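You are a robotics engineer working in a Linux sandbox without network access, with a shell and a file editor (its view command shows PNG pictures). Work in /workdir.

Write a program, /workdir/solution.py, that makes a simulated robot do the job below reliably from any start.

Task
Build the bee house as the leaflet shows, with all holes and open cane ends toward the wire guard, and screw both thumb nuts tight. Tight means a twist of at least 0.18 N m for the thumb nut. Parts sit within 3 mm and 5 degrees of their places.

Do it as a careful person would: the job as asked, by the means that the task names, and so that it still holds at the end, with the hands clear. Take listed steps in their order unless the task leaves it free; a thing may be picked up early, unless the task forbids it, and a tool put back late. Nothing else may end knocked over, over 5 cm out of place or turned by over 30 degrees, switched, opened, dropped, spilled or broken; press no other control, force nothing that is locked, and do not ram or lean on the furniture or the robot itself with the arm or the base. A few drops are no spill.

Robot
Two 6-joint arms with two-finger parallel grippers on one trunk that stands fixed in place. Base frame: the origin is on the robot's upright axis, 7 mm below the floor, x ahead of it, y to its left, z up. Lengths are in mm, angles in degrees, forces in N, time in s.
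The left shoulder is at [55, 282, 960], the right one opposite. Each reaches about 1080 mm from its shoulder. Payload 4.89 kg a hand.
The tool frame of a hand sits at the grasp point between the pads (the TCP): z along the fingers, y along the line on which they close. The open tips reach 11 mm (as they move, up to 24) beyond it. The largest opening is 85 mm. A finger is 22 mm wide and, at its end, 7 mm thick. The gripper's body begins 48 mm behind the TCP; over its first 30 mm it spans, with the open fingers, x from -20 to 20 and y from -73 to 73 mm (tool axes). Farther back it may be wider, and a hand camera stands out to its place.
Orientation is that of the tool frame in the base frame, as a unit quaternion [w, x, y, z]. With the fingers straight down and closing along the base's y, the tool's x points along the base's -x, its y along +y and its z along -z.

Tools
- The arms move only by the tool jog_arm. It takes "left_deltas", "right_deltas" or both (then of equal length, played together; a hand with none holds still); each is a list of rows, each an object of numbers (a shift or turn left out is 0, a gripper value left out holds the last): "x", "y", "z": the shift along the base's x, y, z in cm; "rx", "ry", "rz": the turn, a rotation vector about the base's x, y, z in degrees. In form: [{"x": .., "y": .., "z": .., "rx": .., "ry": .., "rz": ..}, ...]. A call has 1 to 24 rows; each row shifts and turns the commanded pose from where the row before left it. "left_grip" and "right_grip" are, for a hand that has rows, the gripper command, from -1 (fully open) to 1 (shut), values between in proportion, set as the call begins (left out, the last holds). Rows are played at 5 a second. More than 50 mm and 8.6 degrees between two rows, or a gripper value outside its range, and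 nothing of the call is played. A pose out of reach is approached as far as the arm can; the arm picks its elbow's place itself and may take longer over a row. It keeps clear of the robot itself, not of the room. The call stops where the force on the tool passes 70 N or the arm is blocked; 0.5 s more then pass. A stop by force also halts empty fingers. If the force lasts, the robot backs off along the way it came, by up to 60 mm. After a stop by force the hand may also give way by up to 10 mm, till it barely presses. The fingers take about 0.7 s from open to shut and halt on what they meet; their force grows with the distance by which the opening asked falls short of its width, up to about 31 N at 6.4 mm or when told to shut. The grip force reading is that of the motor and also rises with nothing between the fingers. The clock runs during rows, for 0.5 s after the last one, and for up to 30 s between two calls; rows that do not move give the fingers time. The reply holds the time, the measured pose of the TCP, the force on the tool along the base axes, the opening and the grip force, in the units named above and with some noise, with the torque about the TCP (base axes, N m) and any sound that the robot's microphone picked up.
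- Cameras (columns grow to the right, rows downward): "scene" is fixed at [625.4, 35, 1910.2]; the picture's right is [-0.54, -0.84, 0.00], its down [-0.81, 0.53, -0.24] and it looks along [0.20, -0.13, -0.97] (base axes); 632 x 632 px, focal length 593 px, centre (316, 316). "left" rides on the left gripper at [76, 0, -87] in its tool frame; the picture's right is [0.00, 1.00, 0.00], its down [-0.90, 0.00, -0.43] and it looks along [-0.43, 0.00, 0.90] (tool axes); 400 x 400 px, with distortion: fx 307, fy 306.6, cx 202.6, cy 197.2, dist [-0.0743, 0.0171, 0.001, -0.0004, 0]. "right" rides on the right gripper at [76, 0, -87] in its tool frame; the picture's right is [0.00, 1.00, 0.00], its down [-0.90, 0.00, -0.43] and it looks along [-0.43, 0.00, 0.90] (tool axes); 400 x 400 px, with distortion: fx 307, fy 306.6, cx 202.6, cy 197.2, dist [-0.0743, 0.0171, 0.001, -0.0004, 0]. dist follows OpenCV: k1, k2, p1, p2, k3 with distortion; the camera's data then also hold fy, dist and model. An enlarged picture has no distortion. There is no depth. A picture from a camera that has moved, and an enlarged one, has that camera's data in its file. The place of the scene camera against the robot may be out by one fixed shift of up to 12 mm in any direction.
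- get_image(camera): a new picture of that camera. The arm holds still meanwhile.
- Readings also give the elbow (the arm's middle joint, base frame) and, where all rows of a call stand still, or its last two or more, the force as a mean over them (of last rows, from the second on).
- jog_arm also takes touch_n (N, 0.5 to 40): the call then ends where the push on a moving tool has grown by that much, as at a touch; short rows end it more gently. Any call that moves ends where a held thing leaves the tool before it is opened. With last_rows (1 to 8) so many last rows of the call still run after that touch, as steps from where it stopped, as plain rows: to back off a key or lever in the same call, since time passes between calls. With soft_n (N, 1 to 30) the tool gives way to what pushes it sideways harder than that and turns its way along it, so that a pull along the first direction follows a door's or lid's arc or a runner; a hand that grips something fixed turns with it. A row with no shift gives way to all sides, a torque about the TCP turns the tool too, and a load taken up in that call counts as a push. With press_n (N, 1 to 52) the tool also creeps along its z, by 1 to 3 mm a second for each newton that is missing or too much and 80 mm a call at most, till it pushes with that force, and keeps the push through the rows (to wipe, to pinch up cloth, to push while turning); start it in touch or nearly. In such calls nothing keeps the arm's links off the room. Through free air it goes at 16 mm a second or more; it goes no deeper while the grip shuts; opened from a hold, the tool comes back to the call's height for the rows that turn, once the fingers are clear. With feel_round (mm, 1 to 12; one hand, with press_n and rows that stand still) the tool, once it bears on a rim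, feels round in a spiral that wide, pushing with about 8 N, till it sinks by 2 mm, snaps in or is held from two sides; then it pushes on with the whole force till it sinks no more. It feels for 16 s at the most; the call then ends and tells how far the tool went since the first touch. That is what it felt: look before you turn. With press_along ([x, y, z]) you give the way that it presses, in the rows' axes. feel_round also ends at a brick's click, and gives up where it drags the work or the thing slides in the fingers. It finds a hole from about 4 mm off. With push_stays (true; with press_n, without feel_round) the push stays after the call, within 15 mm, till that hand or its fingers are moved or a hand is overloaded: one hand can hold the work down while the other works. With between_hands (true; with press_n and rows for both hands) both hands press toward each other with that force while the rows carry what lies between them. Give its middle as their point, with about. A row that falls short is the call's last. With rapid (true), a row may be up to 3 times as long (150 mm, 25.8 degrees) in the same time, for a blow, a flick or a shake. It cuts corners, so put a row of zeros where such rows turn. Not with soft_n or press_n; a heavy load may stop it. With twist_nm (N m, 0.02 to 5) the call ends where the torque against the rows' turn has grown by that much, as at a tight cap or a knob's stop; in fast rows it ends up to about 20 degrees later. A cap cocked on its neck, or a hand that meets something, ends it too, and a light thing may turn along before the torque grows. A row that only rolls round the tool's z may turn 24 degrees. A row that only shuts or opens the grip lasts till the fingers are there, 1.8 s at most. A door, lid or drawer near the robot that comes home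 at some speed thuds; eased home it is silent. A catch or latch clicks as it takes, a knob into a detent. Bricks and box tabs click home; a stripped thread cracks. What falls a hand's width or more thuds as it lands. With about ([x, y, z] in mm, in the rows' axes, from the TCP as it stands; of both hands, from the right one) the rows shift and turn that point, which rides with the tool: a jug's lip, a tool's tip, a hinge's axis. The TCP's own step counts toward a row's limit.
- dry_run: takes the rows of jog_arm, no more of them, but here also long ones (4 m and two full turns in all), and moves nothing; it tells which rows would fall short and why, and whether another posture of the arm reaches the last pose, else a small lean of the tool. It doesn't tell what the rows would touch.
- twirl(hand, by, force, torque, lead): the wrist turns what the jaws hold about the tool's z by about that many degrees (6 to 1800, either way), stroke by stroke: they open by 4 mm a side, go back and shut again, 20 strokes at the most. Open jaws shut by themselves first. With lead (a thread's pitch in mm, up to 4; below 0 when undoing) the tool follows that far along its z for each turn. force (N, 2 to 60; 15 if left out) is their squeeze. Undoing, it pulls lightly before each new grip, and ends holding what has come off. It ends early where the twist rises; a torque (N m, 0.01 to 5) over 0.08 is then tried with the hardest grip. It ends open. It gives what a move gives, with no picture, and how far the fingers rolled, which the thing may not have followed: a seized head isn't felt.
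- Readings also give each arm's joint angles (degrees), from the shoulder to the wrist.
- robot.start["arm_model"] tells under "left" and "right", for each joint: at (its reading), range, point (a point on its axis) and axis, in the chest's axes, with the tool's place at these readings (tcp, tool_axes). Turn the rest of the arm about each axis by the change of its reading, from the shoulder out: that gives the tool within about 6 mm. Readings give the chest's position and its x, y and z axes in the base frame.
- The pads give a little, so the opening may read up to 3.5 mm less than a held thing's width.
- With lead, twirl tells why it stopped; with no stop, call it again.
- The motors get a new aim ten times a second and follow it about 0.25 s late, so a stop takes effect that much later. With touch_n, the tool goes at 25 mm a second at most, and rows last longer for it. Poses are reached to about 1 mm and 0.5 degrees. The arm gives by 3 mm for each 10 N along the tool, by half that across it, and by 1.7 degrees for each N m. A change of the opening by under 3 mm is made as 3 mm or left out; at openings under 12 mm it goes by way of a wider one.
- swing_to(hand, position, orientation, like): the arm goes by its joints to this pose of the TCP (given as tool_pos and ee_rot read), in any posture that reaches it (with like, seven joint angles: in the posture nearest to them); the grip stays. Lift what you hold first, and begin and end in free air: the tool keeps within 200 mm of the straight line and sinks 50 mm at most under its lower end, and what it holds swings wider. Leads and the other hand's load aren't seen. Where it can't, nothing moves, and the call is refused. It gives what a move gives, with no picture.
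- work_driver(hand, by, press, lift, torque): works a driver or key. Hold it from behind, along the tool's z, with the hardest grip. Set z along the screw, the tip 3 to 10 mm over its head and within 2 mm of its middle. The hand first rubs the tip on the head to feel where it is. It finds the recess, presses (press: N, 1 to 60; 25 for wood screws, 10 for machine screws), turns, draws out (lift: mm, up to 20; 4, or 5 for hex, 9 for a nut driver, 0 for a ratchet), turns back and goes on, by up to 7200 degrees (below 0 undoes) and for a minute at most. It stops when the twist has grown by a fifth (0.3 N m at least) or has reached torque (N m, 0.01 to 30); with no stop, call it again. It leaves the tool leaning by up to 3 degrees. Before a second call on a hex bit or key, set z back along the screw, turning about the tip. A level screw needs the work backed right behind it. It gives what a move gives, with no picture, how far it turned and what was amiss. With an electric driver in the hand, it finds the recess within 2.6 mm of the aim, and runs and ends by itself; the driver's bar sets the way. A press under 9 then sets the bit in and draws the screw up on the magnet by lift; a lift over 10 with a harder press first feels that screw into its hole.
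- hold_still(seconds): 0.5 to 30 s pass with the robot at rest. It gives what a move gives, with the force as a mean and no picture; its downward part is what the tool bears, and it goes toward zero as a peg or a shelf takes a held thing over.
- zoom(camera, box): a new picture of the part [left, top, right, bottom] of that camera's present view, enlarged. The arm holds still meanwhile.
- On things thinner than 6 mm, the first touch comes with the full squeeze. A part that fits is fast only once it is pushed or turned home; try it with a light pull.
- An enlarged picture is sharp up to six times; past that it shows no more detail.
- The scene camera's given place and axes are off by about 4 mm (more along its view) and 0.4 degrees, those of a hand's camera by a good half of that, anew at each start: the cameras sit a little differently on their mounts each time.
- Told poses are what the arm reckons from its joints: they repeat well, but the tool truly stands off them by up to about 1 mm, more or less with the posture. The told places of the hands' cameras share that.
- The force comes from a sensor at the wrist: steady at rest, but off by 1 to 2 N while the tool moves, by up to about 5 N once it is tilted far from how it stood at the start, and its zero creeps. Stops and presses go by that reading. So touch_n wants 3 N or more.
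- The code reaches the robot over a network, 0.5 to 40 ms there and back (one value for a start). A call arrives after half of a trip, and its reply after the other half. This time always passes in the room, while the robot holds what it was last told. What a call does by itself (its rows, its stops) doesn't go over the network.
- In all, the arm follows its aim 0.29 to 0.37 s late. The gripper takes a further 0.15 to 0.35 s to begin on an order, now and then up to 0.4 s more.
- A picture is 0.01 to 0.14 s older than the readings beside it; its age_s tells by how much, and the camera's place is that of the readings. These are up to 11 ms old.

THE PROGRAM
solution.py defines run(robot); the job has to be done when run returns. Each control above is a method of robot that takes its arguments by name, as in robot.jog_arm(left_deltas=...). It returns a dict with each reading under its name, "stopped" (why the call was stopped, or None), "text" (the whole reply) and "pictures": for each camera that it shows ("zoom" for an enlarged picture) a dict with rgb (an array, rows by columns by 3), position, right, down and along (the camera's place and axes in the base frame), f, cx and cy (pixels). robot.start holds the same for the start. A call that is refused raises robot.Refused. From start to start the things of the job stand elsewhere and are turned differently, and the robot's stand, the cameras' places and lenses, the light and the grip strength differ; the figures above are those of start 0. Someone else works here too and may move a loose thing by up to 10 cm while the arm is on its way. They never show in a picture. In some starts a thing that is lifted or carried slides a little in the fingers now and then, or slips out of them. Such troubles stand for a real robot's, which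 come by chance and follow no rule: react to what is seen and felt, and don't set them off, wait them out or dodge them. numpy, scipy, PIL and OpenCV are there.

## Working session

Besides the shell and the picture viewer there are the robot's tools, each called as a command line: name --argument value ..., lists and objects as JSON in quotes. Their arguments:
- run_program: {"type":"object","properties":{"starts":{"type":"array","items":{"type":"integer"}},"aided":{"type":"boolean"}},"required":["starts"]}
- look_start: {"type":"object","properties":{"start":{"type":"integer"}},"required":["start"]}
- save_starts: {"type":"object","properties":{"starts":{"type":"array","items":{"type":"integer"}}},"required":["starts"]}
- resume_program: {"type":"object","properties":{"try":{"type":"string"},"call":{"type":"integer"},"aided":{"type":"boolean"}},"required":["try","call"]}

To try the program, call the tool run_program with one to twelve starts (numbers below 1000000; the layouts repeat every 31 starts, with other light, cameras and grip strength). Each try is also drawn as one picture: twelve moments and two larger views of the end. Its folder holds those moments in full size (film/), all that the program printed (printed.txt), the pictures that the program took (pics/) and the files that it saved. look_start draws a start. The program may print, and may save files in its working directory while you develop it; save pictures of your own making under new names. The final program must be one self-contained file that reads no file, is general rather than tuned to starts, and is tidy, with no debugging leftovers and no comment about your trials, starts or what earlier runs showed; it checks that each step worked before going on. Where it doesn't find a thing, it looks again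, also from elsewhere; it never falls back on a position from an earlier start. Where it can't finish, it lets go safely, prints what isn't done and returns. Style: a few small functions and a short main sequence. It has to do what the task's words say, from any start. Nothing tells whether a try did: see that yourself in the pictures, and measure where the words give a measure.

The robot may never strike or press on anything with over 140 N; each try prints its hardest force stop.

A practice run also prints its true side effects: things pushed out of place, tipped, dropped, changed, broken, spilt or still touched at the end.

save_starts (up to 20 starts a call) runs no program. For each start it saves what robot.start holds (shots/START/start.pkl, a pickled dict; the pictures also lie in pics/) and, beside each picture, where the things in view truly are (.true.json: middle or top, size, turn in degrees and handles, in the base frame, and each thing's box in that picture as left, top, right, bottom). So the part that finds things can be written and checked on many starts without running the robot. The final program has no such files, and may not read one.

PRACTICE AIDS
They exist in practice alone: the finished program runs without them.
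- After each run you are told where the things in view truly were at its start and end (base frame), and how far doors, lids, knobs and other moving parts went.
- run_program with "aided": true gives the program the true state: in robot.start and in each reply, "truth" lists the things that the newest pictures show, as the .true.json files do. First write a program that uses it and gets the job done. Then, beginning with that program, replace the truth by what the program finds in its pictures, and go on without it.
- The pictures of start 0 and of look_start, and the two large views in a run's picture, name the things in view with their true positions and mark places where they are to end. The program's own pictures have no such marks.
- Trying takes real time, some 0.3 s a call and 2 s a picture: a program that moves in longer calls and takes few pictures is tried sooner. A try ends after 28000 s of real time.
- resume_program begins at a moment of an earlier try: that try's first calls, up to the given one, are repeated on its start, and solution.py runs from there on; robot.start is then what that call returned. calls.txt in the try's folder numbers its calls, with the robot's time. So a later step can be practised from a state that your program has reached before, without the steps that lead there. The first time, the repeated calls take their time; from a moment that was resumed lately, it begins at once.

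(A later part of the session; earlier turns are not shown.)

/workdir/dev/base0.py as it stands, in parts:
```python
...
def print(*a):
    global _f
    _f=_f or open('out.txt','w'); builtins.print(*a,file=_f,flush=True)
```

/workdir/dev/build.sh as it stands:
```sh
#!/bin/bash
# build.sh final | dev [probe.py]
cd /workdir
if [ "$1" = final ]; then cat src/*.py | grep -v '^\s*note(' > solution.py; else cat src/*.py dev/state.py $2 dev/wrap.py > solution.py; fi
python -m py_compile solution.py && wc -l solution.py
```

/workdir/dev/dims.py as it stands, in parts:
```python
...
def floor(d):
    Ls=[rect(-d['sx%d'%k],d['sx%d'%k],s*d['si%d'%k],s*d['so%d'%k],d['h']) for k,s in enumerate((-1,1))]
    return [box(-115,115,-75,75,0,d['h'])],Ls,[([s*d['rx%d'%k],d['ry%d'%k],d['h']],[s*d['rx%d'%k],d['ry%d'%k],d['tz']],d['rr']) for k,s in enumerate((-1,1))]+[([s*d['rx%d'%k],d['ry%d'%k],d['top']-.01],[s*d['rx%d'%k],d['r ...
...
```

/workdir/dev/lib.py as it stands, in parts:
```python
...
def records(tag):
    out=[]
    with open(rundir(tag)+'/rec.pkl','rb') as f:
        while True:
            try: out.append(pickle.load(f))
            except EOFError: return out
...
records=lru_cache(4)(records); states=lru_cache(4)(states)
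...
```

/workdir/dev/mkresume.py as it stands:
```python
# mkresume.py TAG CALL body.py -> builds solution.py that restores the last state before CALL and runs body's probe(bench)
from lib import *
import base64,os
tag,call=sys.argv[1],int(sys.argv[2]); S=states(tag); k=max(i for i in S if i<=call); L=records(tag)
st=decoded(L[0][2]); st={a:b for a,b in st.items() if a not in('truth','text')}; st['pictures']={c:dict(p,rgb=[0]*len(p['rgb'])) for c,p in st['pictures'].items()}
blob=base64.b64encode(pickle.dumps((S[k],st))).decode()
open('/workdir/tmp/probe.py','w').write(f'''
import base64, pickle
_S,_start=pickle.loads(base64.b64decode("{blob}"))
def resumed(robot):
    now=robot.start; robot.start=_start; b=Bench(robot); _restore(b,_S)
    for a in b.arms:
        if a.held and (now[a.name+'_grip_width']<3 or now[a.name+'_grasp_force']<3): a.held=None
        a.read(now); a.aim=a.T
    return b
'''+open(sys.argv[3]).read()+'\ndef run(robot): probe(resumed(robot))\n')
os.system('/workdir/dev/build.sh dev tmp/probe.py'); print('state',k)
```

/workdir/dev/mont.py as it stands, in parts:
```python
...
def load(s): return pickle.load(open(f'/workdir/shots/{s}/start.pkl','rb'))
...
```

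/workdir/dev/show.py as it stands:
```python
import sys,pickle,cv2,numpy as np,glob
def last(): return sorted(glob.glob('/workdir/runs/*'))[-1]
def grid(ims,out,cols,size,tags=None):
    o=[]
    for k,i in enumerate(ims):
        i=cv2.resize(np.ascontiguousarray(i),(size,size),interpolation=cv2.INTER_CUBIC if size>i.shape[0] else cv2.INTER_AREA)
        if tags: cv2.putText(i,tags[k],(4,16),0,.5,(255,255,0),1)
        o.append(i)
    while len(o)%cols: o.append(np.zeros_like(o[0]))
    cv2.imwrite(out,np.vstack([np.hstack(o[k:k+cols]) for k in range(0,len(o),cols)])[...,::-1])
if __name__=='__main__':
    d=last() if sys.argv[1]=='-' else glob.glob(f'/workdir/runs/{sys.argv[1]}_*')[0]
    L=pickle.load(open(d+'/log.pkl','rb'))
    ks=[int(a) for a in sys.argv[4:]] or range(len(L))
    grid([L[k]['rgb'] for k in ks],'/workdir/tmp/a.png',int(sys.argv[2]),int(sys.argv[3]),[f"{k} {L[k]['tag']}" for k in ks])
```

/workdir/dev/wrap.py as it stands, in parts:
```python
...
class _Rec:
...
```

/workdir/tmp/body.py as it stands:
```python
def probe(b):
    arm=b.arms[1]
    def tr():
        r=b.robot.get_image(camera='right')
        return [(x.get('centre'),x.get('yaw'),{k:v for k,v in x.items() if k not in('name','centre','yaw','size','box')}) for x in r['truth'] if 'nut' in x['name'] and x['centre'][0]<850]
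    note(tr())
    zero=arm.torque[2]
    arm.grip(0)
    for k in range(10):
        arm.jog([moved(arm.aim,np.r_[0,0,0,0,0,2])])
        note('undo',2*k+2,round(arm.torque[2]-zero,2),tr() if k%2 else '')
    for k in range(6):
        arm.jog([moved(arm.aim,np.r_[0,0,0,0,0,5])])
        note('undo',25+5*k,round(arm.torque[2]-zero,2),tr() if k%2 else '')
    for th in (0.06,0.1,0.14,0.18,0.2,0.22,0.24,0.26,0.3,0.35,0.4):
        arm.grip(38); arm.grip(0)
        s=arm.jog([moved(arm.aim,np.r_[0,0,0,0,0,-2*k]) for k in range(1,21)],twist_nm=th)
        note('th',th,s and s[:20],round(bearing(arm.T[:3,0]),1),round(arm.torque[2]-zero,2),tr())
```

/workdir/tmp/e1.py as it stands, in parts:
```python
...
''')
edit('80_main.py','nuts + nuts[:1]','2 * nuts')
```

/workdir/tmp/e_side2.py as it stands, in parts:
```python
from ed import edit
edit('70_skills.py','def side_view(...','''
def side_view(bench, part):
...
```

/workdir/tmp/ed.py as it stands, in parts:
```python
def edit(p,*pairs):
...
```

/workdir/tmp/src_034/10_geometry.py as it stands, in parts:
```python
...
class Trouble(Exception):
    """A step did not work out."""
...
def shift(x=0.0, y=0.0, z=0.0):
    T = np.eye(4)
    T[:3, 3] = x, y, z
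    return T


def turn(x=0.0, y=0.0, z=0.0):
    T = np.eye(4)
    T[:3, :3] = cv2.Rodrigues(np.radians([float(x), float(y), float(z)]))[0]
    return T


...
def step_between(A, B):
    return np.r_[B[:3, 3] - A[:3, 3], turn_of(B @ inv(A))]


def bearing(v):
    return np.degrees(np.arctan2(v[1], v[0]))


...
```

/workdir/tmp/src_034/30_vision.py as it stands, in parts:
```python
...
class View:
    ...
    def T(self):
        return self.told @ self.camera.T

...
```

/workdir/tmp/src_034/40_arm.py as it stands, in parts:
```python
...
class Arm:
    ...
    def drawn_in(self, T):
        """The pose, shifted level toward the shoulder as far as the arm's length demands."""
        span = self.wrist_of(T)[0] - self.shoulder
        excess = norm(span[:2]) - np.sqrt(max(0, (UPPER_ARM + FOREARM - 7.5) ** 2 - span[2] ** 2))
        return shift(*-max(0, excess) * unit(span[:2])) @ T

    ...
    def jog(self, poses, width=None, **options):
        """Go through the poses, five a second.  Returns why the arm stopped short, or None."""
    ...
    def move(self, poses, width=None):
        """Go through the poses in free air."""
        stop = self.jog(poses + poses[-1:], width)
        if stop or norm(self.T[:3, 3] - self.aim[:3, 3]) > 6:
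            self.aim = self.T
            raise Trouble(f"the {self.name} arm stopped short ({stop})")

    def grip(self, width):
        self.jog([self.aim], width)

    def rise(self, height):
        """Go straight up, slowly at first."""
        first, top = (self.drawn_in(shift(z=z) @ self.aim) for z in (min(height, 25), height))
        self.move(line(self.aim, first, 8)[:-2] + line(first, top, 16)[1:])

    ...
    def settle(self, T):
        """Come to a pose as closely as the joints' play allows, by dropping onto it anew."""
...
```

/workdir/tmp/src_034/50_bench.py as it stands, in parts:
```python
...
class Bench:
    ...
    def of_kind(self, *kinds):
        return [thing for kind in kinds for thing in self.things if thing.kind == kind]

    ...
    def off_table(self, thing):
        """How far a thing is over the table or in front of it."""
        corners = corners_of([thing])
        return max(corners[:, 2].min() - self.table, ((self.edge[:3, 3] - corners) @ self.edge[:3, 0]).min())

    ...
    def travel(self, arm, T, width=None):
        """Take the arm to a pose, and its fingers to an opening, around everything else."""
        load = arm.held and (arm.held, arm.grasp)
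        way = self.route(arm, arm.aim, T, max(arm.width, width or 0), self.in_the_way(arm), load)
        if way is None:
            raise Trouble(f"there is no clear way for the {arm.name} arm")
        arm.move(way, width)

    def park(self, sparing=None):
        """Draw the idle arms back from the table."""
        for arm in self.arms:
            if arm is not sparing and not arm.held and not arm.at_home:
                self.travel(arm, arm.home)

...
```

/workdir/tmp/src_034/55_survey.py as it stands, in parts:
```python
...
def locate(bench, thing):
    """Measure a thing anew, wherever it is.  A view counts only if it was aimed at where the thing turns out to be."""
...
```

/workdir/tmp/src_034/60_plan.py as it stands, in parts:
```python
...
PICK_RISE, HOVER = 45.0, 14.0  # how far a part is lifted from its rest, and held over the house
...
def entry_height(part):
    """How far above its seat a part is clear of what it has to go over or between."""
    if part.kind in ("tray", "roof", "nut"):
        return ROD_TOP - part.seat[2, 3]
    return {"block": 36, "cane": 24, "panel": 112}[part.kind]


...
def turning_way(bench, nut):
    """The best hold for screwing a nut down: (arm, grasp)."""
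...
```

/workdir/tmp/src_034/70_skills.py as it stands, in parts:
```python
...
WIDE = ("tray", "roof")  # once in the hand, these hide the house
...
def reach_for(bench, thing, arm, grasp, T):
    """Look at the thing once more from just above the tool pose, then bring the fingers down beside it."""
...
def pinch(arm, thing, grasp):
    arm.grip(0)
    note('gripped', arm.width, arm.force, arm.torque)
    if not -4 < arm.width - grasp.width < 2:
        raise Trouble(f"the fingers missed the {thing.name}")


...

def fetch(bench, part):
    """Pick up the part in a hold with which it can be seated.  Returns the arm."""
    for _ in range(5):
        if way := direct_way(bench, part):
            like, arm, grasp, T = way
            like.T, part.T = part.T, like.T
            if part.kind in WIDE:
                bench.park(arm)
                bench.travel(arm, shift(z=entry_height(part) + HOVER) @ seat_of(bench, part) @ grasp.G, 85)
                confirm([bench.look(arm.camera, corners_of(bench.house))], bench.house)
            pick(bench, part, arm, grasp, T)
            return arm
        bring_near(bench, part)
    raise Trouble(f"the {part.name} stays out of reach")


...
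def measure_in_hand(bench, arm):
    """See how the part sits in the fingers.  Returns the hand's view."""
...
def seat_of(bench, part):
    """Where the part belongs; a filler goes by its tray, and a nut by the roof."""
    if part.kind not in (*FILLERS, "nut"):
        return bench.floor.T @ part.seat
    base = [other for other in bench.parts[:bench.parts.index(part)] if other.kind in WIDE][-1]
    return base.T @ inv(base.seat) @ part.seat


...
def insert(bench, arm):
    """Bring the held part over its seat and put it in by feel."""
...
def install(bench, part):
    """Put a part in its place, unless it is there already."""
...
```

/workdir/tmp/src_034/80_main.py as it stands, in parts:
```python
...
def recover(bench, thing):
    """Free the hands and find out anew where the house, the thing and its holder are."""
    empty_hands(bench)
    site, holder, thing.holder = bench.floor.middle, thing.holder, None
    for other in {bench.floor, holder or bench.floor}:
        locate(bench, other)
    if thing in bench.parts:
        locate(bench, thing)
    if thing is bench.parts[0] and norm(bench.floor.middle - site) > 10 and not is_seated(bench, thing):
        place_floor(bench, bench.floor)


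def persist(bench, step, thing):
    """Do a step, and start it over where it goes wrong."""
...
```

```bash
cd /workdir/tmp; cat ed.py; python - <<'E'
from ed import edit
edit('70_skills.py', '''def fetch(bench, part):''', '''def hides_house(bench, part):
    return part.kind in WIDE and norm((part.middle - bench.floor.middle)[:2]) < 60


def fetch(bench, part):''',
'''            if part.kind in WIDE:
                bench.park(arm)''', '''            if part.kind in WIDE and not hides_house(bench, part):
                bench.park(arm)''')
edit('80_main.py', '''    for other in {bench.floor, holder or bench.floor}:''', '''    if thing.kind in WIDE and bench.off_table(thing) > 5:  # it may have come down on the house
        locate(bench, thing)
        if hides_house(bench, thing):
            return
    for other in {bench.floor, holder or bench.floor}:''')
E
cd ..; dev/build.sh dev; cat src/60_plan.py
```

```text
def edit(p,*pairs):
    p='/workdir/src/'+p; s=open(p).read()
    for a,b in zip(pairs[::2],pairs[1::2]):
        if '...' in a and a.count('\n')==0 and a.startswith(('def ','    def ')):
            i=s.index(a.split('...')[0]); ind=len(a)-len(a.lstrip())
            import re
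            m=re.search(r'\n\n+(?= {0,%d}\S)'%ind,s[i:]); j=i+m.start() if m else len(s.rstrip('\n'))
            s=s[:i]+b.strip('\n')+s[j:] if b else s[:i].rstrip('\n')+s[j:]
        else:
            assert s.count(a)==1,(p,s.count(a),a); s=s.replace(a,b)
    open(p,'w').write(s)
1975 solution.py


# ------------------------------------------------------------------------------------ planning

PICK_RISE, HOVER = 45.0, 14.0  # how far a part is lifted from its rest, and held over the house
PANEL_DROP = 15.0  # how far over its seat a panel is let go, as the fingers have no room lower down
OVERHANG = 31.0  # how far a flat panel has to stand over the table's edge to be gripped
NUT_STROKE, EASY_REACH, RELAY_COST = 72.0, 720.0, 10.0


class Grasp:
    """A tool pose G in a part's frame, the part's width there and how awkward the hold is."""

    def __init__(self, G, width, cost=0.0):
        self.G, self.width, self.opening, self.cost = G, width, max(13, width + 4), cost


def grasp_at(tips, facing, lean, width, cost):
    """The grasp with the fingers' lowest corners beside tips, leaning about the line they close on."""
    corner = 11 * np.sin(np.radians(lean))
    G = shift(*tips) @ turn(z=facing) @ DOWN @ shift(corner, 0, -abs(corner)) @ turn(y=lean) @ shift(z=-tip_of(width))
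    return Grasp(G, width, cost + (lean / 25) ** 2)


def pinches(part):
    """Where the finger tips may go: (place, bearing of the pads' faces, width, cost)."""
    top = part.shape.high[2]
    if part.kind == "tray":
        return [((s * ROD_X, y, max(10, top - 22)), 90, 22, abs(y) / 30) for s in SIDES for y in range(-36, 37, 12)]
    if part.kind == "block":
        return [((0, y, 11), 90, 52, abs(y) / 25) for y in range(-30, 31, 10)]
    if part.kind == "cane":
        return [((0, y, -0.75 * top), 90, 2 * top, abs(y) / 25) for y in range(-27, 28, 9)]
    if part.kind == "panel":
        return [((x, 0, top - 18), 0, 9, abs(x) / 20) for x in range(-50, 51, 25)]
    if part.kind == "roof":
        return [((x, 0, 29.5), 0, 30, (x / 22) ** 2) for x in range(-45, 46, 15)]
    if part.kind == "nut":
        return [((0, 0, 3.5), facing, 27.7, 0) for facing in range(0, 180, 15)]
    return [((x, s * 69.2, FLOOR_TOP - 6), 0, 11.6, abs(x) / 80) for s in SIDES for x in range(-70, 71, 35)]


def tipping_grasps(part, rest, other):
    """Slanting grasps in which a quarter turn of the hand takes a small part from one rest to the other."""
    half, downs = (part.shape.high - part.shape.low) / 2, -rest[2, :3] - other[2, :3]
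    closing = np.cross(rest[2, :3], other[2, :3])
    tips, width = part.shape.middle + downs * np.minimum(30 - half, half - 9), 2 * half @ abs(closing)
    return [Grasp(pointing(tips, tips + downs, side * closing) @ turn(y=lean) @ shift(z=-tip_of(width)), width, 4)
            for side in SIDES for lean in (-10, 0, 10) if 1 < width < 70]


@lru_cache(None)
def grasps_of(part):
    grasps = [grasp_at(tips, facing + flip, lean, width, cost)
              for (tips, facing, width, cost), flip, lean in product(pinches(part), (0, 180), range(-48, 49, 12))]
    if part.kind == "floor":  # one finger goes into a slot
        return grasps
    itself = body(part.shape, np.eye(4))
    return [g for g in grasps if gap_between(body(hand_shape(round(g.opening)), g.G), itself, 1) >= 1]


def entry_height(part):
    """How far above its seat a part is clear of what it has to go over or between."""
    if part.kind in ("tray", "roof", "nut"):
        return ROD_TOP - part.seat[2, 3]
    return {"block": 36, "cane": 24, "panel": 112}[part.kind]


@lru_cache(None)
def seat_grasps(bench, part):
    """The grasps that leave the fingers room in the house, each with its cost there."""
    house = [body(other.shape, other.seat) for other in bench.parts[:bench.parts.index(part)]]
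    rods, seat, costs = body(bench.floor.shape, np.eye(4)), shift(z=PANEL_DROP * (part.kind == "panel")) @ part.seat, {}
    for grasp in grasps_of(part):
        hand = body(hand_shape(round(grasp.opening)), seat @ grasp.G)
        to_rods = gap_between(rods, hand, 8)
        if to_rods > 3 and clearance([hand], house, 0.2) >= 0.2:
            costs[grasp] = (8 - to_rods) / 3
    return costs


def cheapest(costs):
    """The indices of the finite costs, from the lowest up."""
    return np.argsort(costs)[:np.isfinite(costs).sum()]


def strain(arm, poses, rise):
    """The cost of taking tool poses and rising from them; infinite where the arm can't."""
    spare = np.minimum(arm.spare_reach(poses), arm.spare_reach(shift(z=rise) @ poses))
    return np.where(spare > 0, 12 / (6 + abs(spare)) + (arm.spin_of(poses) / 160) ** 2, np.inf)


def seat_strain(arm, part, grasp, floors):
    """The cost of seating a part with a grasp, for poses of the floor."""
    return strain(arm, floors @ (part.seat @ grasp.G), entry_height(part) + HOVER)


def turning_strain(arm, nut, grasp, floors):
    """The cost of screwing a nut down with a grasp, for poses of the floor."""
    swung = [Grasp(turn(z=s * NUT_STROKE / 2) @ grasp.G, grasp.width) for s in (-1, 0, 1)]
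    return np.max([seat_strain(arm, nut, g, floors) for g in swung], axis=0)


def holds(bench, thing, grasps):
    """The ways to take hold of a thing where it rests, as {(arm, grasp): (cost, tool pose)}."""
    obstacles, found = bench.obstacles(thing), {}
    poses = thing.T @ np.array(thing.twins) @ np.array([grasp.G for grasp in grasps])[:, None]
    for arm in bench.arms:
        for grasp, options, costs in zip(grasps, poses, strain(arm, poses, PICK_RISE)):
            for k in cheapest(costs):
                T = options[k]
                approach = [short_of(T, gap) for gap in (0, 22, PICK_RISE)]
                rooms = (bench.room(arm, pose, grasp.opening, obstacles, far=1.2) for pose in approach)
                if ((room := next(rooms)) > 0.2 and min(rooms) > 0.2
                        and (not is_level(T) or bench.route(arm, arm.home, short_of(T, 2 * PICK_RISE), 85, obstacles))):
                    found[arm, grasp] = costs[k] + grasp.cost + 3 * (1.2 - room), T
                    break
    return found


def direct_way(bench, part):
    """The best way to take the part or its like straight to its seat: (like, arm, grasp, tool pose)."""
    ways, in_house = [], seat_grasps(bench, part)
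    for like in bench.parts[bench.parts.index(part):]:
        if like is part or like.name == part.name and like.holder is part.holder is bench.rack:
            ways += [(cost + in_house[grasp] + seat_strain(arm, part, grasp, bench.floor.T), like, arm, grasp, T)
                     for (arm, grasp), (cost, T) in holds(bench, like, in_house).items()]
    for cost, like, arm, grasp, T in sorted(ways, key=lambda way: way[0]):
        seated = bench.floor.T @ part.seat @ grasp.G
        ends = shift(z=PICK_RISE) @ T, shift(z=entry_height(part) + HOVER) @ seated
        if (cost < np.inf and bench.room(arm, seated, grasp.opening, bench.obstacles(like, *bench.house), far=8) >= 8
                and clearance(arm.bodies(seated)[1:], bench.house, 1) >= 1
                and bench.route(arm, *ends, grasp.width, bench.obstacles(like), (part, grasp.G))):
            note('direct', part.name, arm.name, round(cost, 1), step_between(DOWN, grasp.G))
            return like, arm, grasp, T
    return None


def free_spots(bench, thing, poses, margin):
    """Those poses at which the thing is on the table and clear of everything else."""
    obstacles = bench.obstacles(*bench.lot(thing))
    return np.array([bench.area.distance(placed(T, thing.shape.corners) * [1, 1, 0]).max() < 0.1
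                     and clearance([body(thing.shape, T)], obstacles, margin) >= margin for T in poses], bool)


def relay_way(bench, part, rest, legs):
    """Where the part can be put down at rest by a hold of the first leg, and taken by one of the second.

    A leg is {(arm, grasp): (cost, tool pose)}.  Returns (arm, grasp, spot), or None."""
    places, obstacles = grid(np.arange(500, 1100, 30), np.arange(-720, 721, 30), [bench.table]), bench.obstacles(part)
    poses = [shift(*place) @ turn(z=47 * k + yaw) for k, place in enumerate(places) for yaw in (0, 90, 180, 270)]
    poses += [shift(*part.middle[:2], bench.table) @ shift(*offset) @ turn(z=bearing(part.T[:3, 0]) + 180)
              for offset in grid((-15, 0, 15), (-15, 0, 15))]
    poses = (poses @ rest)[free_spots(bench, part, poses @ rest, 12)]
    costs = [np.reshape([cost + strain(arm, poses @ grasp.G, PICK_RISE) for (arm, grasp), (cost, *_) in leg.items()],
                        (len(leg), len(poses))) for leg in legs]
    totals = sum(leg.min(0, initial=np.inf) for leg in costs)
    for k in cheapest(totals):
        chosen = [list(leg)[leg_costs[:, k].argmin()] for leg, leg_costs in zip(legs, costs)]
        over = shift(z=14) @ poses[k]
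        if all(bench.room(arm, over @ grasp.G, grasp.opening, obstacles, far=10) >= 10 for arm, grasp in chosen):
            arm, grasp = chosen[0]
            ends = shift(z=PICK_RISE) @ [legs[0][arm, grasp][1], poses[k] @ grasp.G]
            if bench.route(arm, *ends, grasp.width, obstacles, (part, grasp.G)):
                note('relay', part.name, [arm.name for arm, _ in chosen], round(totals[k], 1), step_between(np.eye(4), poses[k]))
                return arm, grasp, poses[k]
    return None


def rest_of(part):
    """The rest that is nearest to how the part lies now."""
    return min(part.rests, key=lambda rest: norm((part.T @ part.twins - rest)[:, 2, :3], axis=1).min())


def relays(bench, part):
    """The relays that bring a part nearer to being seated, the most useful first: (rest, first holds, next holds)."""
    upright, lying = part.rests[0], rest_of(part)
    seating = {(arm, grasp): [grasp.cost + cost + seat_strain(arm, part, grasp, bench.floor.T)]
               for arm in bench.arms for grasp, cost in seat_grasps(bench, part).items()}
    yield upright, holds(bench, part, grasps_of(part) + tipping_grasps(part, lying, upright)), seating
    for rest in part.rests[1:]:
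        if (first := tipping_grasps(part, lying, rest)) and (second := tipping_grasps(part, rest, upright)):
            yield rest, holds(bench, part, first), {hold: [0] for hold in product(bench.arms, second)}


def building_costs(bench, floors):
    """For poses of the floor, what it costs to bring all the parts there."""
    total = 0
    for part in bench.parts:
        pickups = holds(bench, part, seat_grasps(bench, part))
        effort = turning_strain if part.kind == "nut" else seat_strain
        total += np.min([cost + pickups.get((arm, g), [RELAY_COST + g.cost])[0] + effort(arm, part, g, floors)
                         for arm in bench.arms for g, cost in seat_grasps(bench, part).items()], axis=0)
    return total


def level_steps(xs, ys, yaws):
    return np.array([(x, y, 0, 0, 0, yaw) for x, y, yaw in product(xs, ys, yaws)], float)


def sliding_way(bench, thing, steps, costs, ways):
    """The cheapest of the steps by which one of the holds can slide the thing: (index, arm, grasp)."""
    others = bench.obstacles(*bench.lot(thing))
    least = min(5, clearance([thing], others, 7) - 2)
    for k in cheapest(costs):
        path = [moved(thing.T, part * steps[k]) for part in np.linspace(1, 0.1, 10)]
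        if not steps[k].any():
            return k, None, None
        if all(clearance([body(thing.shape, T)], others, 5) >= least for T in path):
            ends = {hold: path @ (inv(thing.T) @ T) for hold, (_, T) in ways.items()}
            totals = {hold: ways[hold][0] + strain(hold[0], end, PICK_RISE).max() for hold, end in ends.items()}
            for arm, grasp in sorted(totals, key=totals.get):
                poses = ends[arm, grasp]
                if (totals[arm, grasp] < np.inf and abs(np.diff(arm.spin_of(poses))).max() < 90
                        and all(bench.room(arm, T, grasp.opening, others, far=2) >= 2 for T in poses)):
                    return k, arm, grasp
    raise Trouble(f"there is no way to bring the {thing.name} within reach")


def floor_way(bench):
    """Where the floor is best built on, even if it creeps a little meanwhile.

    Returns (its step, its pose with the front chosen, arm, grasp, tool pose)."""
    floor, ways = bench.floor, holds(bench, bench.floor, grasps_of(bench.floor))
    steps = level_steps(range(-88, 12, 11), range(-88, 89, 22), np.arange(-84, 85, 12).repeat(2))
    poses = np.array([moved(floor.T, step) @ turn(z=180 * k) for k, step in enumerate(steps)])
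    usable = free_spots(bench, floor, poses, 5) | ~steps.any(1)
    steps, poses = steps[usable], poses[usable]
    size = np.maximum(norm(steps[:, :2], axis=1) / 45, abs(steps[:, 5]) / 25)
    crept = np.array([shift(5, y) @ poses @ turn(z=yaw) for y, yaw in product((-4, 4), (-2.5, 2.5))])
    costs = building_costs(bench, crept).max(0) + 3 * size + 12 * (size > 0) + 40 * (size > 1)
    k, arm, grasp = sliding_way(bench, floor, steps, costs, ways)
    note('floor', steps[k], costs[k])
    return steps[k], poses[k], arm, grasp, arm and ways[arm, grasp][1]


def hook_way(bench, roof):
    """How open fingers behind its ridge can pull the roof within reach: (its step, arm, grasp, tool pose)."""
    arm = min(bench.arms, key=lambda arm: norm(roof.middle - arm.shoulder))
    far = np.sign((roof.middle - arm.shoulder) @ roof.T[:3, 1])
    hooks = [grasp_at((0, 34 * far, 29), facing, lean, 60, 0) for facing in (90, 270) for lean in range(-42, 43, 6)]
    ways = {(arm, hook): (hook.cost + strain(arm, roof.T @ hook.G, PICK_RISE), roof.T @ hook.G) for hook in hooks
            if bench.room(arm, roof.T @ hook.G, hook.opening, bench.obstacles(), far=0.5) >= 0.5}
    pulls = np.arange(10, 200, 5.0)
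    steps = np.outer(pulls, np.r_[-far * roof.T[:3, 1], 0, 0, 0])
    poses = np.array([moved(roof.T, step) for step in steps])
    costs = np.min([g.cost + strain(arm, poses @ g.G, PICK_RISE) for g in grasps_of(roof)], axis=0) + pulls / 50
    k, arm, hook = sliding_way(bench, roof, steps, np.where(free_spots(bench, roof, poses, 5), costs, np.inf), ways)
    note('hook', pulls[k], costs[k], step_between(DOWN, hook.G))
    return steps[k], arm, hook, ways[arm, hook][1]


def press_grasps(part):
    """Holds in which the finger tips bear on top of a part, however it lies."""
    column = part.middle + np.outer(range(-20, 50), UP)
    within = column[part.shape.distance(placed(inv(part.T), column)) < 1]
    top = max(within, key=lambda point: point[2], default=part.middle)
    width = {"panel": 70, "tray": 36}.get(part.kind, 0)
    grasps = [grasp_at(top, facing, lean, width, 0) for facing in range(0, 360, 30) for lean in range(-48, 49, 16)]
    return [Grasp(inv(part.T) @ g.G, width - 4, g.cost) for g in grasps
            if gap_between(body(hand_shape(width), shift(z=4) @ g.G), part, 1) >= 1]


def overhangs(bench, panel):
    """The steps that leave the top of a flat panel over the table's edge where a hand can take it, and their costs."""
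    steps, costs, others = [], [], bench.obstacles(panel)
    hands = [(arm, grasp) for arm in bench.arms for grasp in grasps_of(panel) if grasp.cost < 2.5]
    for y in range(-500, 501, 25):
        T = bench.edge @ shift(PANEL_TOP - OVERHANG, y, bench.table) @ turn(z=-90) @ panel.rests[1]
        easy = sum(strain(arm, T @ grasp.G, PICK_RISE) < np.inf and bench.room(arm, T @ grasp.G, 40, others, far=8) >= 8
                   for arm, grasp in hands)
        if easy and clearance([body(panel.shape, T)], others, 15) >= 15:
            found = [step_between(panel.T, T @ twin) * [1, 1, 0, 0, 0, 1]
                     for twin in panel.twins if (panel.T @ twin)[2, 1] > 0]
            steps, costs = steps + found, costs + [20 / easy] * len(found)
    return np.reshape(steps, (-1, 6)), np.array(costs)


def dragging_way(bench, part):
    """How fingers that bear on a part can drag it to a better place: (its step, arm, grasp, tool pose)."""
    def size(steps):
        return norm(steps * [1, 1, 0, 0, 0, 2], axis=-1) / 100

    yaws = range(-150, 151, 30) if part.kind == "panel" else [0]
    steps = level_steps(range(-300, 151, 30), range(-360, 361, 30), yaws)
    steps = steps[free_spots(bench, part, [moved(part.T, step) for step in steps], 15) & (size(steps) > 0.4)]
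    if part.kind == "panel":
        goals, costs = overhangs(bench, part)
        left = steps[:, None] - goals
        left[..., 5] = wrapped(left[..., 5])
        steps, costs = np.r_[goals, steps], np.r_[costs, (5 + costs + 3 * size(left)).min(1, initial=np.inf)]
    else:
        spans = [norm((part.middle - arm.shoulder + steps[:, :3])[:, :2], axis=1) for arm in bench.arms]
        costs = abs(np.array(spans) - EASY_REACH).min(0) / 30
    ways = holds(bench, part, press_grasps(part))
    k, arm, grasp = sliding_way(bench, part, steps, costs + size(steps), ways)
    note('drag', part.name, arm.name, steps[k], costs[k])
    return steps[k], arm, grasp, ways[arm, grasp][1]


def turning_way(bench, nut):
    """The best hold for screwing a nut down: (arm, grasp)."""
    costs = {(arm, grasp): grasp.cost + turning_strain(arm, nut, grasp, bench.floor.T)
             for arm in bench.arms for grasp in seat_grasps(bench, nut)}
    for arm, grasp in sorted(costs, key=costs.get):
        poses = bench.floor.T @ nut.seat @ [turn(z=s * NUT_STROKE) for s in np.linspace(-0.5, 0.5, 7)] @ grasp.G
        if all(arm.spare_reach(T) > 0 and bench.room(arm, T, 40, bench.obstacles(nut), far=1) >= 1 for T in poses):
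            note('turning', arm.name, costs[arm, grasp], step_between(DOWN, grasp.G))
            return arm, grasp
    raise Trouble("the thumb nut is out of reach")
```

```bash
cd /workdir; cat dev/state.py dev/wrap.py; grep -n "direct\|turning\|seated? roof\|seated? yellow" runs/033_start255/out.txt | cut -c1-150; tail -40 runs/033_start255/out.txt | cut -c1-150; ls tmp/p_*.py
```

```text
def _dump(b):
    ix = lambda t: None if t is None else b.things.index(t)
    return dict(things=[(t.T, ix(t.holder)) for t in b.things], table=b.table, edge=b.edge, area=b.area and b.area.corners[:, :2],
                cams=[(c.T, c.cast, c.fixing, dict(c.lens, rgb=[0] * len(c.lens['rgb']))) for c in [b.scene] + [a.camera for a in b.arms]],
                arms=[(a.T, a.aim, a.width, ix(a.held), a.grasp) for a in b.arms])
def _restore(b, s):
    th = lambda i: None if i is None else b.things[i]
    for t, (T, h) in zip(b.things, s['things']): t.T, t.holder = T, th(h)
    b.table, b.edge = s["table"], s.get("edge", b.edge)
    if s['area'] is not None: b.area = Shape([prism(s['area'][ConvexHull(s['area']).vertices], 2, -9, 9)])
    for c, v in zip([b.scene] + [a.camera for a in b.arms], s['cams']): c.T, c.cast, c.fixing, c.lens = v
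    for a, v in zip(b.arms, s['arms']): a.T, a.aim, a.width, a.held, a.grasp = *v[:3], th(v[3]), v[4]


# ---- development recorder
import pickle, traceback, builtins, time as _time
_out = []
def note(*a):
    if not _out: _out.append(open('out.txt', 'w'))
    np.set_printoptions(suppress=True, precision=2, linewidth=200)
    builtins.print('[%d %.0fs]' % (len(_Rec.log), _Rec.now), *a, file=_out[0], flush=True)
class _Rec:
    log, now = [], 0
    def __init__(s, robot):
        s._r, s.start, s.Refused = robot, robot.start, robot.Refused
        s._f = open('rec.pkl', 'wb'); s._put('start', {}, robot.start); _Rec.log = []
    def _put(s, n, k, r):
        r = dict(r); r['pictures'] = {c: dict(p, rgb=cv2.imencode('.png', p['rgb'])[1]) for c, p in (r.get('pictures') or {}).items()}
        pickle.dump((n, k, r), s._f); s._f.flush(); _Rec.log.append(n); _Rec.now = r.get('time', _Rec.now)
    def __getattr__(s, n):
        def call(**k):
            r = getattr(s._r, n)(**k); s._put(n, k, r); return r
        return call
_look, _states = Bench.look, []
def _looked(b, *a, **k):
    v = _look(b, *a, **k)
    if not _states: _states.append(open('states.pkl', 'wb'))
    pickle.dump((len(_Rec.log), _dump(b)), _states[0]); _states[0].flush()
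    return v
Bench.look = _looked
_run = run
def run(robot):
    t, c = _time.time(), _time.process_time(); _out.clear(); _states.clear()
    try: _run(_Rec(robot))
    except Exception: note(traceback.format_exc()); print(traceback.format_exc()[-250:])
    print('real %.0f s, cpu %.0f s, calls %d' % (_time.time() - t, _time.process_time() - c, len(_Rec.log)))
59:[75 227s] direct green tray left 2.1 [-91.   -29.39  48.62  18.82 -18.82  88.56]
71:[98 296s] direct green tray right 2.2 [ 91.   -29.39  48.62  18.82 -18.82  88.56]
82:[117 359s] direct drilled block right 1.2 [ -0.   -22.03  33.62   9.42  -9.42  89.64]
96:[137 396s] direct drilled block right 2.1 [ -0.   -22.03  33.62   9.42  -9.42  89.64]
109:[155 433s] seated? yellow tray [-206.34  165.75  -67.63   -0.16    0.07  -10.76]
110:[155 433s] direct yellow tray left 1.6 [-91.   -17.39  36.62  18.82 -18.82  88.56]
119:[175 482s] seated? yellow tray [-0.12 -0.04  0.02 -0.   -0.   -0.02]
121:[175 482s] direct thick cane right 1.6 [ -0.   -20.79  19.4    9.42  -9.42  89.64]
135:[199 536s] direct thick cane right 1.1 [ -0.    -5.45  20.01  18.82 -18.82  88.56]
149:[220 580s] direct thick cane right 1.1 [ -0.    -5.45  20.01  18.82 -18.82  88.56]
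163:[242 624s] direct thick cane left 4.8 [ -0.   -20.79  19.4    9.42   9.42 -89.64]
177:[267 682s] direct blue tray right 1.5 [ 91.   -17.39  36.62  18.82 -18.82  88.56]
188:[285 722s] direct thin cane right 1.6 [ -0.   -20.8   21.36   9.42  -9.42  89.64]
202:[306 769s] direct thin cane right 0.8 [-0.   -2.8  21.36  9.42 -9.42 89.64]
216:[327 815s] direct thin cane right 0.4 [-0.   -2.8  21.36  9.42 -9.42 89.64]
230:[347 859s] direct thin cane right 0.8 [-0.   -2.8  21.36  9.42 -9.42 89.64]
251:[380 935s] direct thin cane right 1.7 [ -0.   -20.8   21.36   9.42  -9.42  89.64]
265:[403 987s] direct wire guard left 0.7 [ -2.8    0.   118.63   0.   -12.     0.  ]
280:[430 1050s] direct back panel left 2.6 [ -7.92   0.   118.67   0.   -36.     0.  ]
294:[457 1114s] seated? roof [ 310.92   15.41 -124.34   -0.11    0.23  -20.15]
295:[457 1114s] direct roof right 2.5 [ 2.65  0.   55.    0.   12.    0.  ]
304:[476 1160s] seated? roof [ 0.6  -0.53 -0.04 -0.01 -0.    0.24]
306:[476 1160s] direct thumb nut right 0.5 [  0.69  -2.59  29.17  10.99  -8.43 104.57]
317:[493 1192s] direct thumb nut right 0.4 [-0.   -2.68 29.17  9.42 -9.42 89.64]
327:[509 1223s] turning left 0.36101167729476513 [-0.   -0.   27.41  0.    0.   60.  ]
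403:[659 1553s] turning right 0.5543220120256485 [ -0.69  -2.59  29.17   7.85 -10.23  74.71]
476:[803 1868s] turning left 0.39560827652754793 [-0.   -0.   27.41  0.    0.   45.  ]
507:[856 1973s] turning right 0.5740409513518157 [  0.69  -2.59  29.17  10.99  -8.43 104.57]
[827 1917s] gripped 28.0 [-0.5 -0.8 -0.2] [ 0.16 -0.11  0.04]
[828 1919s] stopped 18 -0.15
[830 1923s] stroke 2 0.04 [-0.4 -0.1 -3. ] [828.19  51.9  899.2 ]
[832 1927s] gripped 28.0 [-1.2  1.   1.5] [ 0.12 -0.06  0.03]
[833 1928s] stopped 18 -0.14
[835 1933s] stroke 2 0.1 [ 0.1 -1.  -2.8] [828.17  51.89 899.11]
[837 1936s] gripped 28.0 [-0.6 -0.2  0.2] [ 0.17 -0.12  0.01]
[838 1938s] stopped 17 -0.16
[840 1942s] stroke 1 0.06 [-0.8  0.1 -2.1] [828.18  51.84 899.01]
[842 1945s] gripped 28.0 [-0.3  0.2  1.5] [0.07 0.07 0.05]
[843 1947s] stopped 16 -0.07
[845 1951s] stroke 0 0.05 [-0.4 -0.4 -0.4] [828.14  51.85 898.94]
[847 1955s] gripped 28.0 [-0.7 -0.5  0.4] [ 0.11 -0.11  0.03]
[848 1957s] stopped 16 -0.14
[850 1961s] stroke 0 0.04 [ 1.3  1.4 -1.8] [828.12  51.83 898.94]
[852 1964s] gripped 27.5 [-0.9  0.4  0.6] [ 0.16 -0.12  0.02]
[853 1966s] stopped 16 -0.13
[855 1970s] stroke 0 0.09 [-0.1  0.2 -2. ] [828.18  51.9  898.94]
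[856 1973s] turning right 0.5740409513518157 [  0.69  -2.59  29.17  10.99  -8.43 104.57]
[861 1988s] confirm thumb nut 0.81 [-0.35 -0.59  0.01 -0.   -0.    0.16] 0.4
[862 1990s] settled 0 [-0.13 -0.12 -1.04 -0.16 -0.25  0.03]
[863 1992s] lowered 24 left -0.9 [ 2.  -1.5  0.4] [0.17 0.28 0.06]
[865 1995s] gripped 27.5 [ 0.9 -1.4  1.6] [0.2  0.15 0.03]
[866 1996s] stopped 35 -0.01
[868 1998s] stroke 19 0.06 [-0.3  0.2  0. ] [ 878.07 -122.03  899.68]
[870 2001s] gripped 27.5 [ 0.3 -1.6  0.5] [0.14 0.12 0.07]
[871 2002s] stopped 35 -0.01
[873 2004s] stroke 19 0.05 [-0.6 -0.6 -0.5] [ 878.05 -122.02  899.64]
[875 2007s] gripped 27.5 [ 0.8 -0.9  1. ] [0.19 0.27 0.05]
[876 2008s] stopped 36 -0.05
[878 2011s] stroke 20 0.08 [ 0.1  0.3 -0.4] [ 878.02 -122.05  899.59]
[880 2013s] gripped 27.5 [ 0.1 -0.8  0.5] [0.24 0.28 0.09]
[881 2014s] stopped 35 -0.03
[883 2017s] stroke 19 0.09 [-0.1  0.4  0. ] [ 878.03 -122.04  899.55]
[885 2019s] gripped 27.5 [ 0.6 -2.1  0.7] [ 0.12 -0.04  0.05]
[886 2020s] stopped 35 -0.0
[888 2023s] stroke 19 0.1 [0.1 0.4 0.2] [ 878.02 -122.02  899.5 ]
[890 2026s] gripped 27.5 [ 1.  -2.4  0.9] [0.28 0.16 0.09]
[891 2026s] stopped 36 0.06
[893 2029s] stroke 20 0.12 [-0.2  0.1  0.1] [ 878.03 -122.    899.45]
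tmp/p_lip.py
```

```bash
cd /workdir; sed -n '327,510p' runs/033_start255/out.txt | grep -v gripped | cut -c1-110 | awk 'NR>22' | grep -v "stroke -36 -\?0.0" ; python - <<'E'
import sys; sys.path.insert(0,"/workdir/dev")
from lib import *
L=records('033:255')
for i in range(864,874):
    n,k,r=L[i]; print(i,n,{a:b for a,b in k.items() if 'deltas' not in a}, r.get('stopped'), r['right_ft_torque'], r['right_grasp_force'], r['right_grip_width'])
print(L[866][2]['text'])
E
```

```text
[641 1523s] stopped -6 -0.21
[643 1527s] stroke -22 0.19 [-0.9 -0.6 -0.9] [827.83  52.66 899.64]
[646 1532s] stopped 36 -0.02
[648 1536s] stroke 20 0.07 [-0.2  0.2 -1.9] [827.78  52.63 899.48]
[651 1540s] stopped 34 -0.09
[653 1542s] stroke 18 0.16 [ 0.3 -0.2  0.5] [827.77  52.64 899.43]
[656 1546s] stopped 34 -0.11
[658 1550s] stroke 18 0.1 [-0.7  0.  -1. ] [827.79  52.63 899.39]
[659 1553s] turning right 0.5543220120256485 [ -0.69  -2.59  29.17   7.85 -10.23  74.71]
[664 1568s] confirm thumb nut 0.79 [ 0.24 -0.08  0.    0.   -0.   -0.09] 0.4
[666 1571s] settled 1 [-0.49 -0.03 -0.    0.13 -0.05 -0.3 ]
[667 1573s] lowered 24 left 0.0 [ 1.2 -1.   0.2] [0.13 0.14 0.04]
[790 1849s] stopped -7 -0.2
[792 1851s] stroke -23 0.41 [-0.5 -1.1  0.2] [ 878.45 -121.39  899.93]
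[795 1856s] stopped 36 -0.02
[797 1859s] stroke 20 0.09 [0. 0. 0.] [ 878.42 -121.44  899.76]
[800 1862s] stopped 35 -0.05
[802 1865s] stroke 19 0.09 [-0.2  0.  -0.3] [ 878.42 -121.44  899.72]
[803 1868s] turning left 0.39560827652754793 [-0.   -0.   27.41  0.    0.   45.  ]
[808 1882s] confirm thumb nut 0.78 [ 0.49 -0.77  0.14 -0.   -0.   -0.1 ] 0.4
[809 1884s] settled 0 [ 0.14 -0.44 -0.12  0.16 -0.28 -0.23]
[810 1886s] lowered 24 left 0.5 [-0.6  0.   0.8] [-0.01 -0.08  0.02]
[813 1891s] stopped 21 -0.11
[815 1896s] stroke 5 0.07 [-0.9  0.5  0.4] [828.24  51.86 899.48]
[818 1901s] stopped 19 -0.12
[820 1905s] stroke 3 0.03 [ 0.   0.2 -2.1] [828.19  51.89 899.39]
[823 1910s] stopped 19 -0.15
[825 1914s] stroke 3 0.09 [ 0.  0. -2.] [828.19  51.9  899.3 ]
[828 1919s] stopped 18 -0.15
[830 1923s] stroke 2 0.04 [-0.4 -0.1 -3. ] [828.19  51.9  899.2 ]
[833 1928s] stopped 18 -0.14
[835 1933s] stroke 2 0.1 [ 0.1 -1.  -2.8] [828.17  51.89 899.11]
[838 1938s] stopped 17 -0.16
[840 1942s] stroke 1 0.06 [-0.8  0.1 -2.1] [828.18  51.84 899.01]
[843 1947s] stopped 16 -0.07
[845 1951s] stroke 0 0.05 [-0.4 -0.4 -0.4] [828.14  51.85 898.94]
[848 1957s] stopped 16 -0.14
[850 1961s] stroke 0 0.04 [ 1.3  1.4 -1.8] [828.12  51.83 898.94]
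[853 1966s] stopped 16 -0.13
[855 1970s] stroke 0 0.09 [-0.1  0.2 -2. ] [828.18  51.9  898.94]
[856 1973s] turning right 0.5740409513518157 [  0.69  -2.59  29.17  10.99  -8.43 104.57]
[861 1988s] confirm thumb nut 0.81 [-0.35 -0.59  0.01 -0.   -0.    0.16] 0.4
[862 1990s] settled 0 [-0.13 -0.12 -1.04 -0.16 -0.25  0.03]
[863 1992s] lowered 24 left -0.9 [ 2.  -1.5  0.4] [0.17 0.28 0.06]
864 jog_arm {} None [0.16, 0.09, 0.0] 0.1 41.5
865 jog_arm {'right_grip': 1.0} None [0.2, 0.15, 0.03] 33.4 27.5
866 jog_arm {'twist_nm': 0.26} stopped in row 2 (right hand): the torque grew by the amount asked; the commanded pose is now the measured one [0.17, 0.21, -0.02] 33.3 27.5
867 jog_arm {} None [0.17, 0.27, 0.11] 32.5 27.5
868 jog_arm {'right_grip': 0.11294117647058821} None [0.14, 0.25, 0.05] 0.0 37.5
869 jog_arm {} None [0.18, 0.08, 0.03] 0.1 37.5
870 jog_arm {'right_grip': 1.0} None [0.14, 0.12, 0.07] 33.2 27.5
871 jog_arm {'twist_nm': 0.26} stopped in row 2 (right hand): the torque grew by the amount asked; the commanded pose is now the measured one [0.17, 0.13, -0.02] 32.5 27.5
872 jog_arm {} None [0.12, 0.28, 0.11] 32.4 27.5
873 jog_arm {'right_grip': 0.11294117647058821} None [0.15, 0.33, 0.06] 0.0 37.5
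time: 1996.2
left_tool_pos: [369.9, 449.8, 869.8]
left_ee_rot: [0.001, -0.003, 1.0, 0.0]
left_ft_force: [-0.8, -0.8, 0.7]
left_ft_torque: [0.14, -0.11, 0.03]
left_grip_width: 37.5
left_grasp_force: 0.1
left_joint angles: [-31.1, -15.7, 0.0, 146.7, 131.1, 89.9, -30.8]
left_elbow: [-35.0, 355.1, 1369.0]
right_tool_pos: [876.8, -124.6, 929.1]
right_ee_rot: [0.088, -0.545, 0.832, 0.058]
right_ft_force: [2.3, -1.7, 0.7]
right_ft_torque: [0.17, 0.21, -0.02]
right_grip_width: 27.5
right_grasp_force: 33.3
right_joint angles: [8.1, 52.6, 0.0, 46.7, 105.7, 79.7, -57.7]
right_elbow: [393.0, -366.0, 1218.0]
right joints allow a turn about the tool's z of: [230.0, -110.0]
chest position: [-0.2, -0.0, 959.9]
chest axes: [[1.0, 0.0, 0.0001], [0.0, 1.0, 0.0], [-0.0001, 0.0, 1.0]]
stopped in row 2 (right hand): the torque grew by the amount asked; the commanded pose is now the measured one
```

```bash
cd /workdir; tail -3 runs/033_start255/calls.txt; cat > tmp/p_tw.py <<'E'
def probe(bench):
    for nut in bench.of_kind("nut"):
        arm, grasp = turning_way(bench, nut)
        nut.T = shift(*nut.T[:3, 3]) @ turn(z=bearing(bench.floor.T[:3, 0]))
        reach_for(bench, nut, arm, grasp, nut.T @ grasp.G)
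        def truth():
            r = bench.robot.get_image(camera=arm.name)
            print([(t.get('middle'), t.get('turn')) for t in r['truth'] if 'nut' in str(t)][:2] or r['truth'][:1])
        tw = lambda: (arm.torque + np.cross(arm.T[:3, 3] - nut.T[:3, 3], arm.force) / 1000)[2]
        truth()
        arm.move([nut.T @ turn(z=y) @ grasp.G for y in range(6, 37, 6)])
        zero = tw(); pinch(arm, nut, grasp); out = []
        for y in range(34, -12, -2):
            arm.jog([nut.T @ turn(z=y) @ grasp.G]); out.append(round(float(tw() - zero), 2))
        arm.grip(grasp.width + 10); print(arm.name, out, round(tw() - zero, 2)); truth()
        arm.rise(PICK_RISE)
E
cd dev; python mkresume.py 033:255 894 ../tmp/p_tw.py; python - <<'E'
import json,glob
print(json.load(open(sorted(glob.glob('/workdir/shots/0/pics/*true.json'))[-1]))[:1] if 1 else 0)
E
```

```text
894 2032.0 s jog_arm
895 2037.5 s jog_arm
896 2038.9 s jog_arm
2002 solution.py
state 861Traceback (most recent call last):
  File "<stdin>", line 2, in <module>
KeyError: slice(None, 1, None)
```

```bash
cd /workdir; head -c 900 $(ls shots/0/pics/*true.json | tail -1); grep -n "def truth" -A8 dev/lib.py
```

```text
{"time_s": 0.0, "things": [{"name": "bee house floor", "centre": [912.0, -150.0, 836.0], "size": [230.0, 150.0, 177.0], "yaw": 90.0, "tilt": 0, "foot_top_z": [747.0, 925.0], "box": [249, 228, 385, 350]}, {"name": "nest tray", "centre": [867.0, 122.0, 769.0], "size": [204.0, 100.0, 44.0], "yaw": -86.0, "tilt": 0, "foot_top_z": [747.0, 791.0], "box": [150, 325, 270, 432]}, {"name": "drilled block", "centre": [727.0, -415.0, 764.0], "size": [52.0, 90.0, 34.0], "yaw": -97.0, "tilt": 0, "foot_top_z": [747.0, 781.0], "box": [454, 266, 502, 320]}, {"name": "drilled block", "centre": [700.0, -532.0, 764.0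], "size": [52.0, 90.0, 34.0], "yaw": -97.0, "tilt": 0, "foot_top_z": [747.0, 781.0], "box": [508, 247, 558, 300]}, {"name": "nest tray", "centre": [1042.0, 167.0, 762.0], "size": [204.0, 100.0, 30.0], "yaw": 1.0, "tilt": 0, "foot_top_z": [747.0, 777.0], "box": [99, 261, 197, 374]}, {"name": "th
```

resume_program --try "033_start255" --call 894 --aided true

```text
start 255: the program ran to its end; ended at 2126 s after 72 calls; force stops 0; side effects: none; picture: runs/035_start255/film.png
truly, at the start (base frame, mm): bee house floor middle [896.0, -34.0, 824.0], turned 94.0 degrees; nest tray middle [808.0, 194.0, 758.0], turned -84.0 degrees; drilled block middle [877.0, -548.0, 753.0], turned 23.0 degrees; drilled block middle [738.0, -403.0, 753.0], turned -131.0 degrees; nest tray middle [954.0, 211.0, 751.0], turned -84.0 degrees; thick bamboo cane middle [687.0, -4.0, 751.0], turned -81.0 degrees; thick bamboo cane middle [698.0, -69.0, 751.0], turned -81.0 degrees; thick bamboo cane middle [708.0, -134.0, 751.0], turned 99.0 degrees; thick bamboo cane middle [719.0, -203.0, 751.0], turned -81.0 degrees; nest tray middle [685.0, 200.0, 748.0], turned -82.0 degrees; thin bamboo cane middle [682.0, 26.0, 748.0], turned -81.0 degrees; thin bamboo cane middle [693.0, -39.0, 748.0], turned 99.0 degrees; thin bamboo cane middle [703.0, -104.0, 748.0], turned -81.0 degrees; thin bamboo cane middle [714.0, -170.0, 748.0], turned -81.0 degrees; thin bamboo cane middle [724.0, -235.0, 748.0], turned -81.0 degrees; back panel middle [940.0, 417.0, 797.0], turned -7.0 degrees
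truly, at the end (base frame, mm): bee house floor middle [853.0, -35.0, 824.0], turned 106.0 degrees; bee house roof middle [852.0, -36.0, 880.0], turned -74.0 degrees; thumb nut middle [828.0, 52.0, 908.0], turned -90.0 degrees; thumb nut middle [878.0, -123.0, 908.0], turned 22.0 degrees; cane board middle [703.0, -105.0, 741.0], turned -81.0 degrees; leaflet middle [1180.0, -93.0, 868.0], turned -82.0 degrees
[{'name': 'bee house floor', 'centre': [853.0, -35.0, 824.0], 'size': [230.0, 150.0, 177.0], 'yaw': 106.0, 'tilt': 0, 'foot_top_z': [736.0, 913.0]}]
left [0.1, 0.15, 0.27, 0.32, 0.37, 0.32, 0.28, 0.17, 0.28, 0.23, 0.19, 0.17, 0.14, 0.11, 0.06, 0.02, 0.1, 0.18, 0.28, 0.3, 0.39, 0.32, 0.29] 0.0
[{'name': 'bee house floor', 'centre': [853.0, -35.0, 824.0], 'size': [230.0, 150.0, 177.0], 'yaw': 106.0, 'tilt': 0, 'foot_top_z': [736.0, 913.0]}]
[{'name': 'bee house floor', 'centre': [853.0, -35.0, 824.0], 'size': [230.0, 150.0, 177.0], 'yaw': 106.0, 'tilt': 0, 'foot_top_z': [736.0, 913.0]}]
right [0.06, 0.08, -0.03, 0.03, 0.11, 0.19, 0.25, 0.31, 0.29, 0.24, 0.27, 0.24, 0.2, 0.17, 0.13, 0.12, 0.12, 0.06, 0.02, -0.03, -0.01, 0.14, 0.19] -0.07
[{'name': 'bee house floor', 'centre': [853.0, -35.0, 824.0], 'size': [230.0, 150.0, 177.0], 'yaw': 106.0, 'tilt': 0, 'foot_top_z': [736.0, 913.0]}]
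real 265 s, cpu 2 s, calls 72
```

```bash
cd /workdir; cat > tmp/p_drop.py <<'E'
def probe(bench):
    part = [p for p in bench.parts if p.name == NAME][0]
    for p in bench.parts[:bench.parts.index(part)]:
        if p.holder is not bench.floor: p.holder, p.T = bench.floor, seat_of(bench, p)
    for x, y, yaw, h in CASES:
        done = []
        def step(bench, part):
            if done: return install(bench, part)
            done.append(1); part.holder = None
            arm = fetch(bench, part)
            bench.travel(arm, arm.drawn_in(shift(z=entry_height(part) + 29) @ seat_of(bench, part) @ arm.grasp))
            measure_in_hand(bench, arm)
            arm.settle(shift(z=entry_height(part) + h) @ seat_of(bench, part) @ shift(x, y) @ turn(z=yaw) @ arm.grasp)
            arm.held = None; arm.grip(arm.width + 12); arm.grip(0)
            raise Trouble(f"dropped {x, y, yaw, h} at {len(_Rec.log)}")
        persist(bench, step, part)
        print('done', len(_Rec.log), step_between(seat_of(bench, part), part.T).round(1))
E
(echo 'NAME="roof"; CASES=[(0,0,0,6),(7,2,0,20),(3,14,6,25)]'; cat tmp/p_drop.py) > tmp/p_x.py; cd dev; python mkresume.py 033:255 457 ../tmp/p_x.py
```

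```text
2004 solution.py
state 445
```

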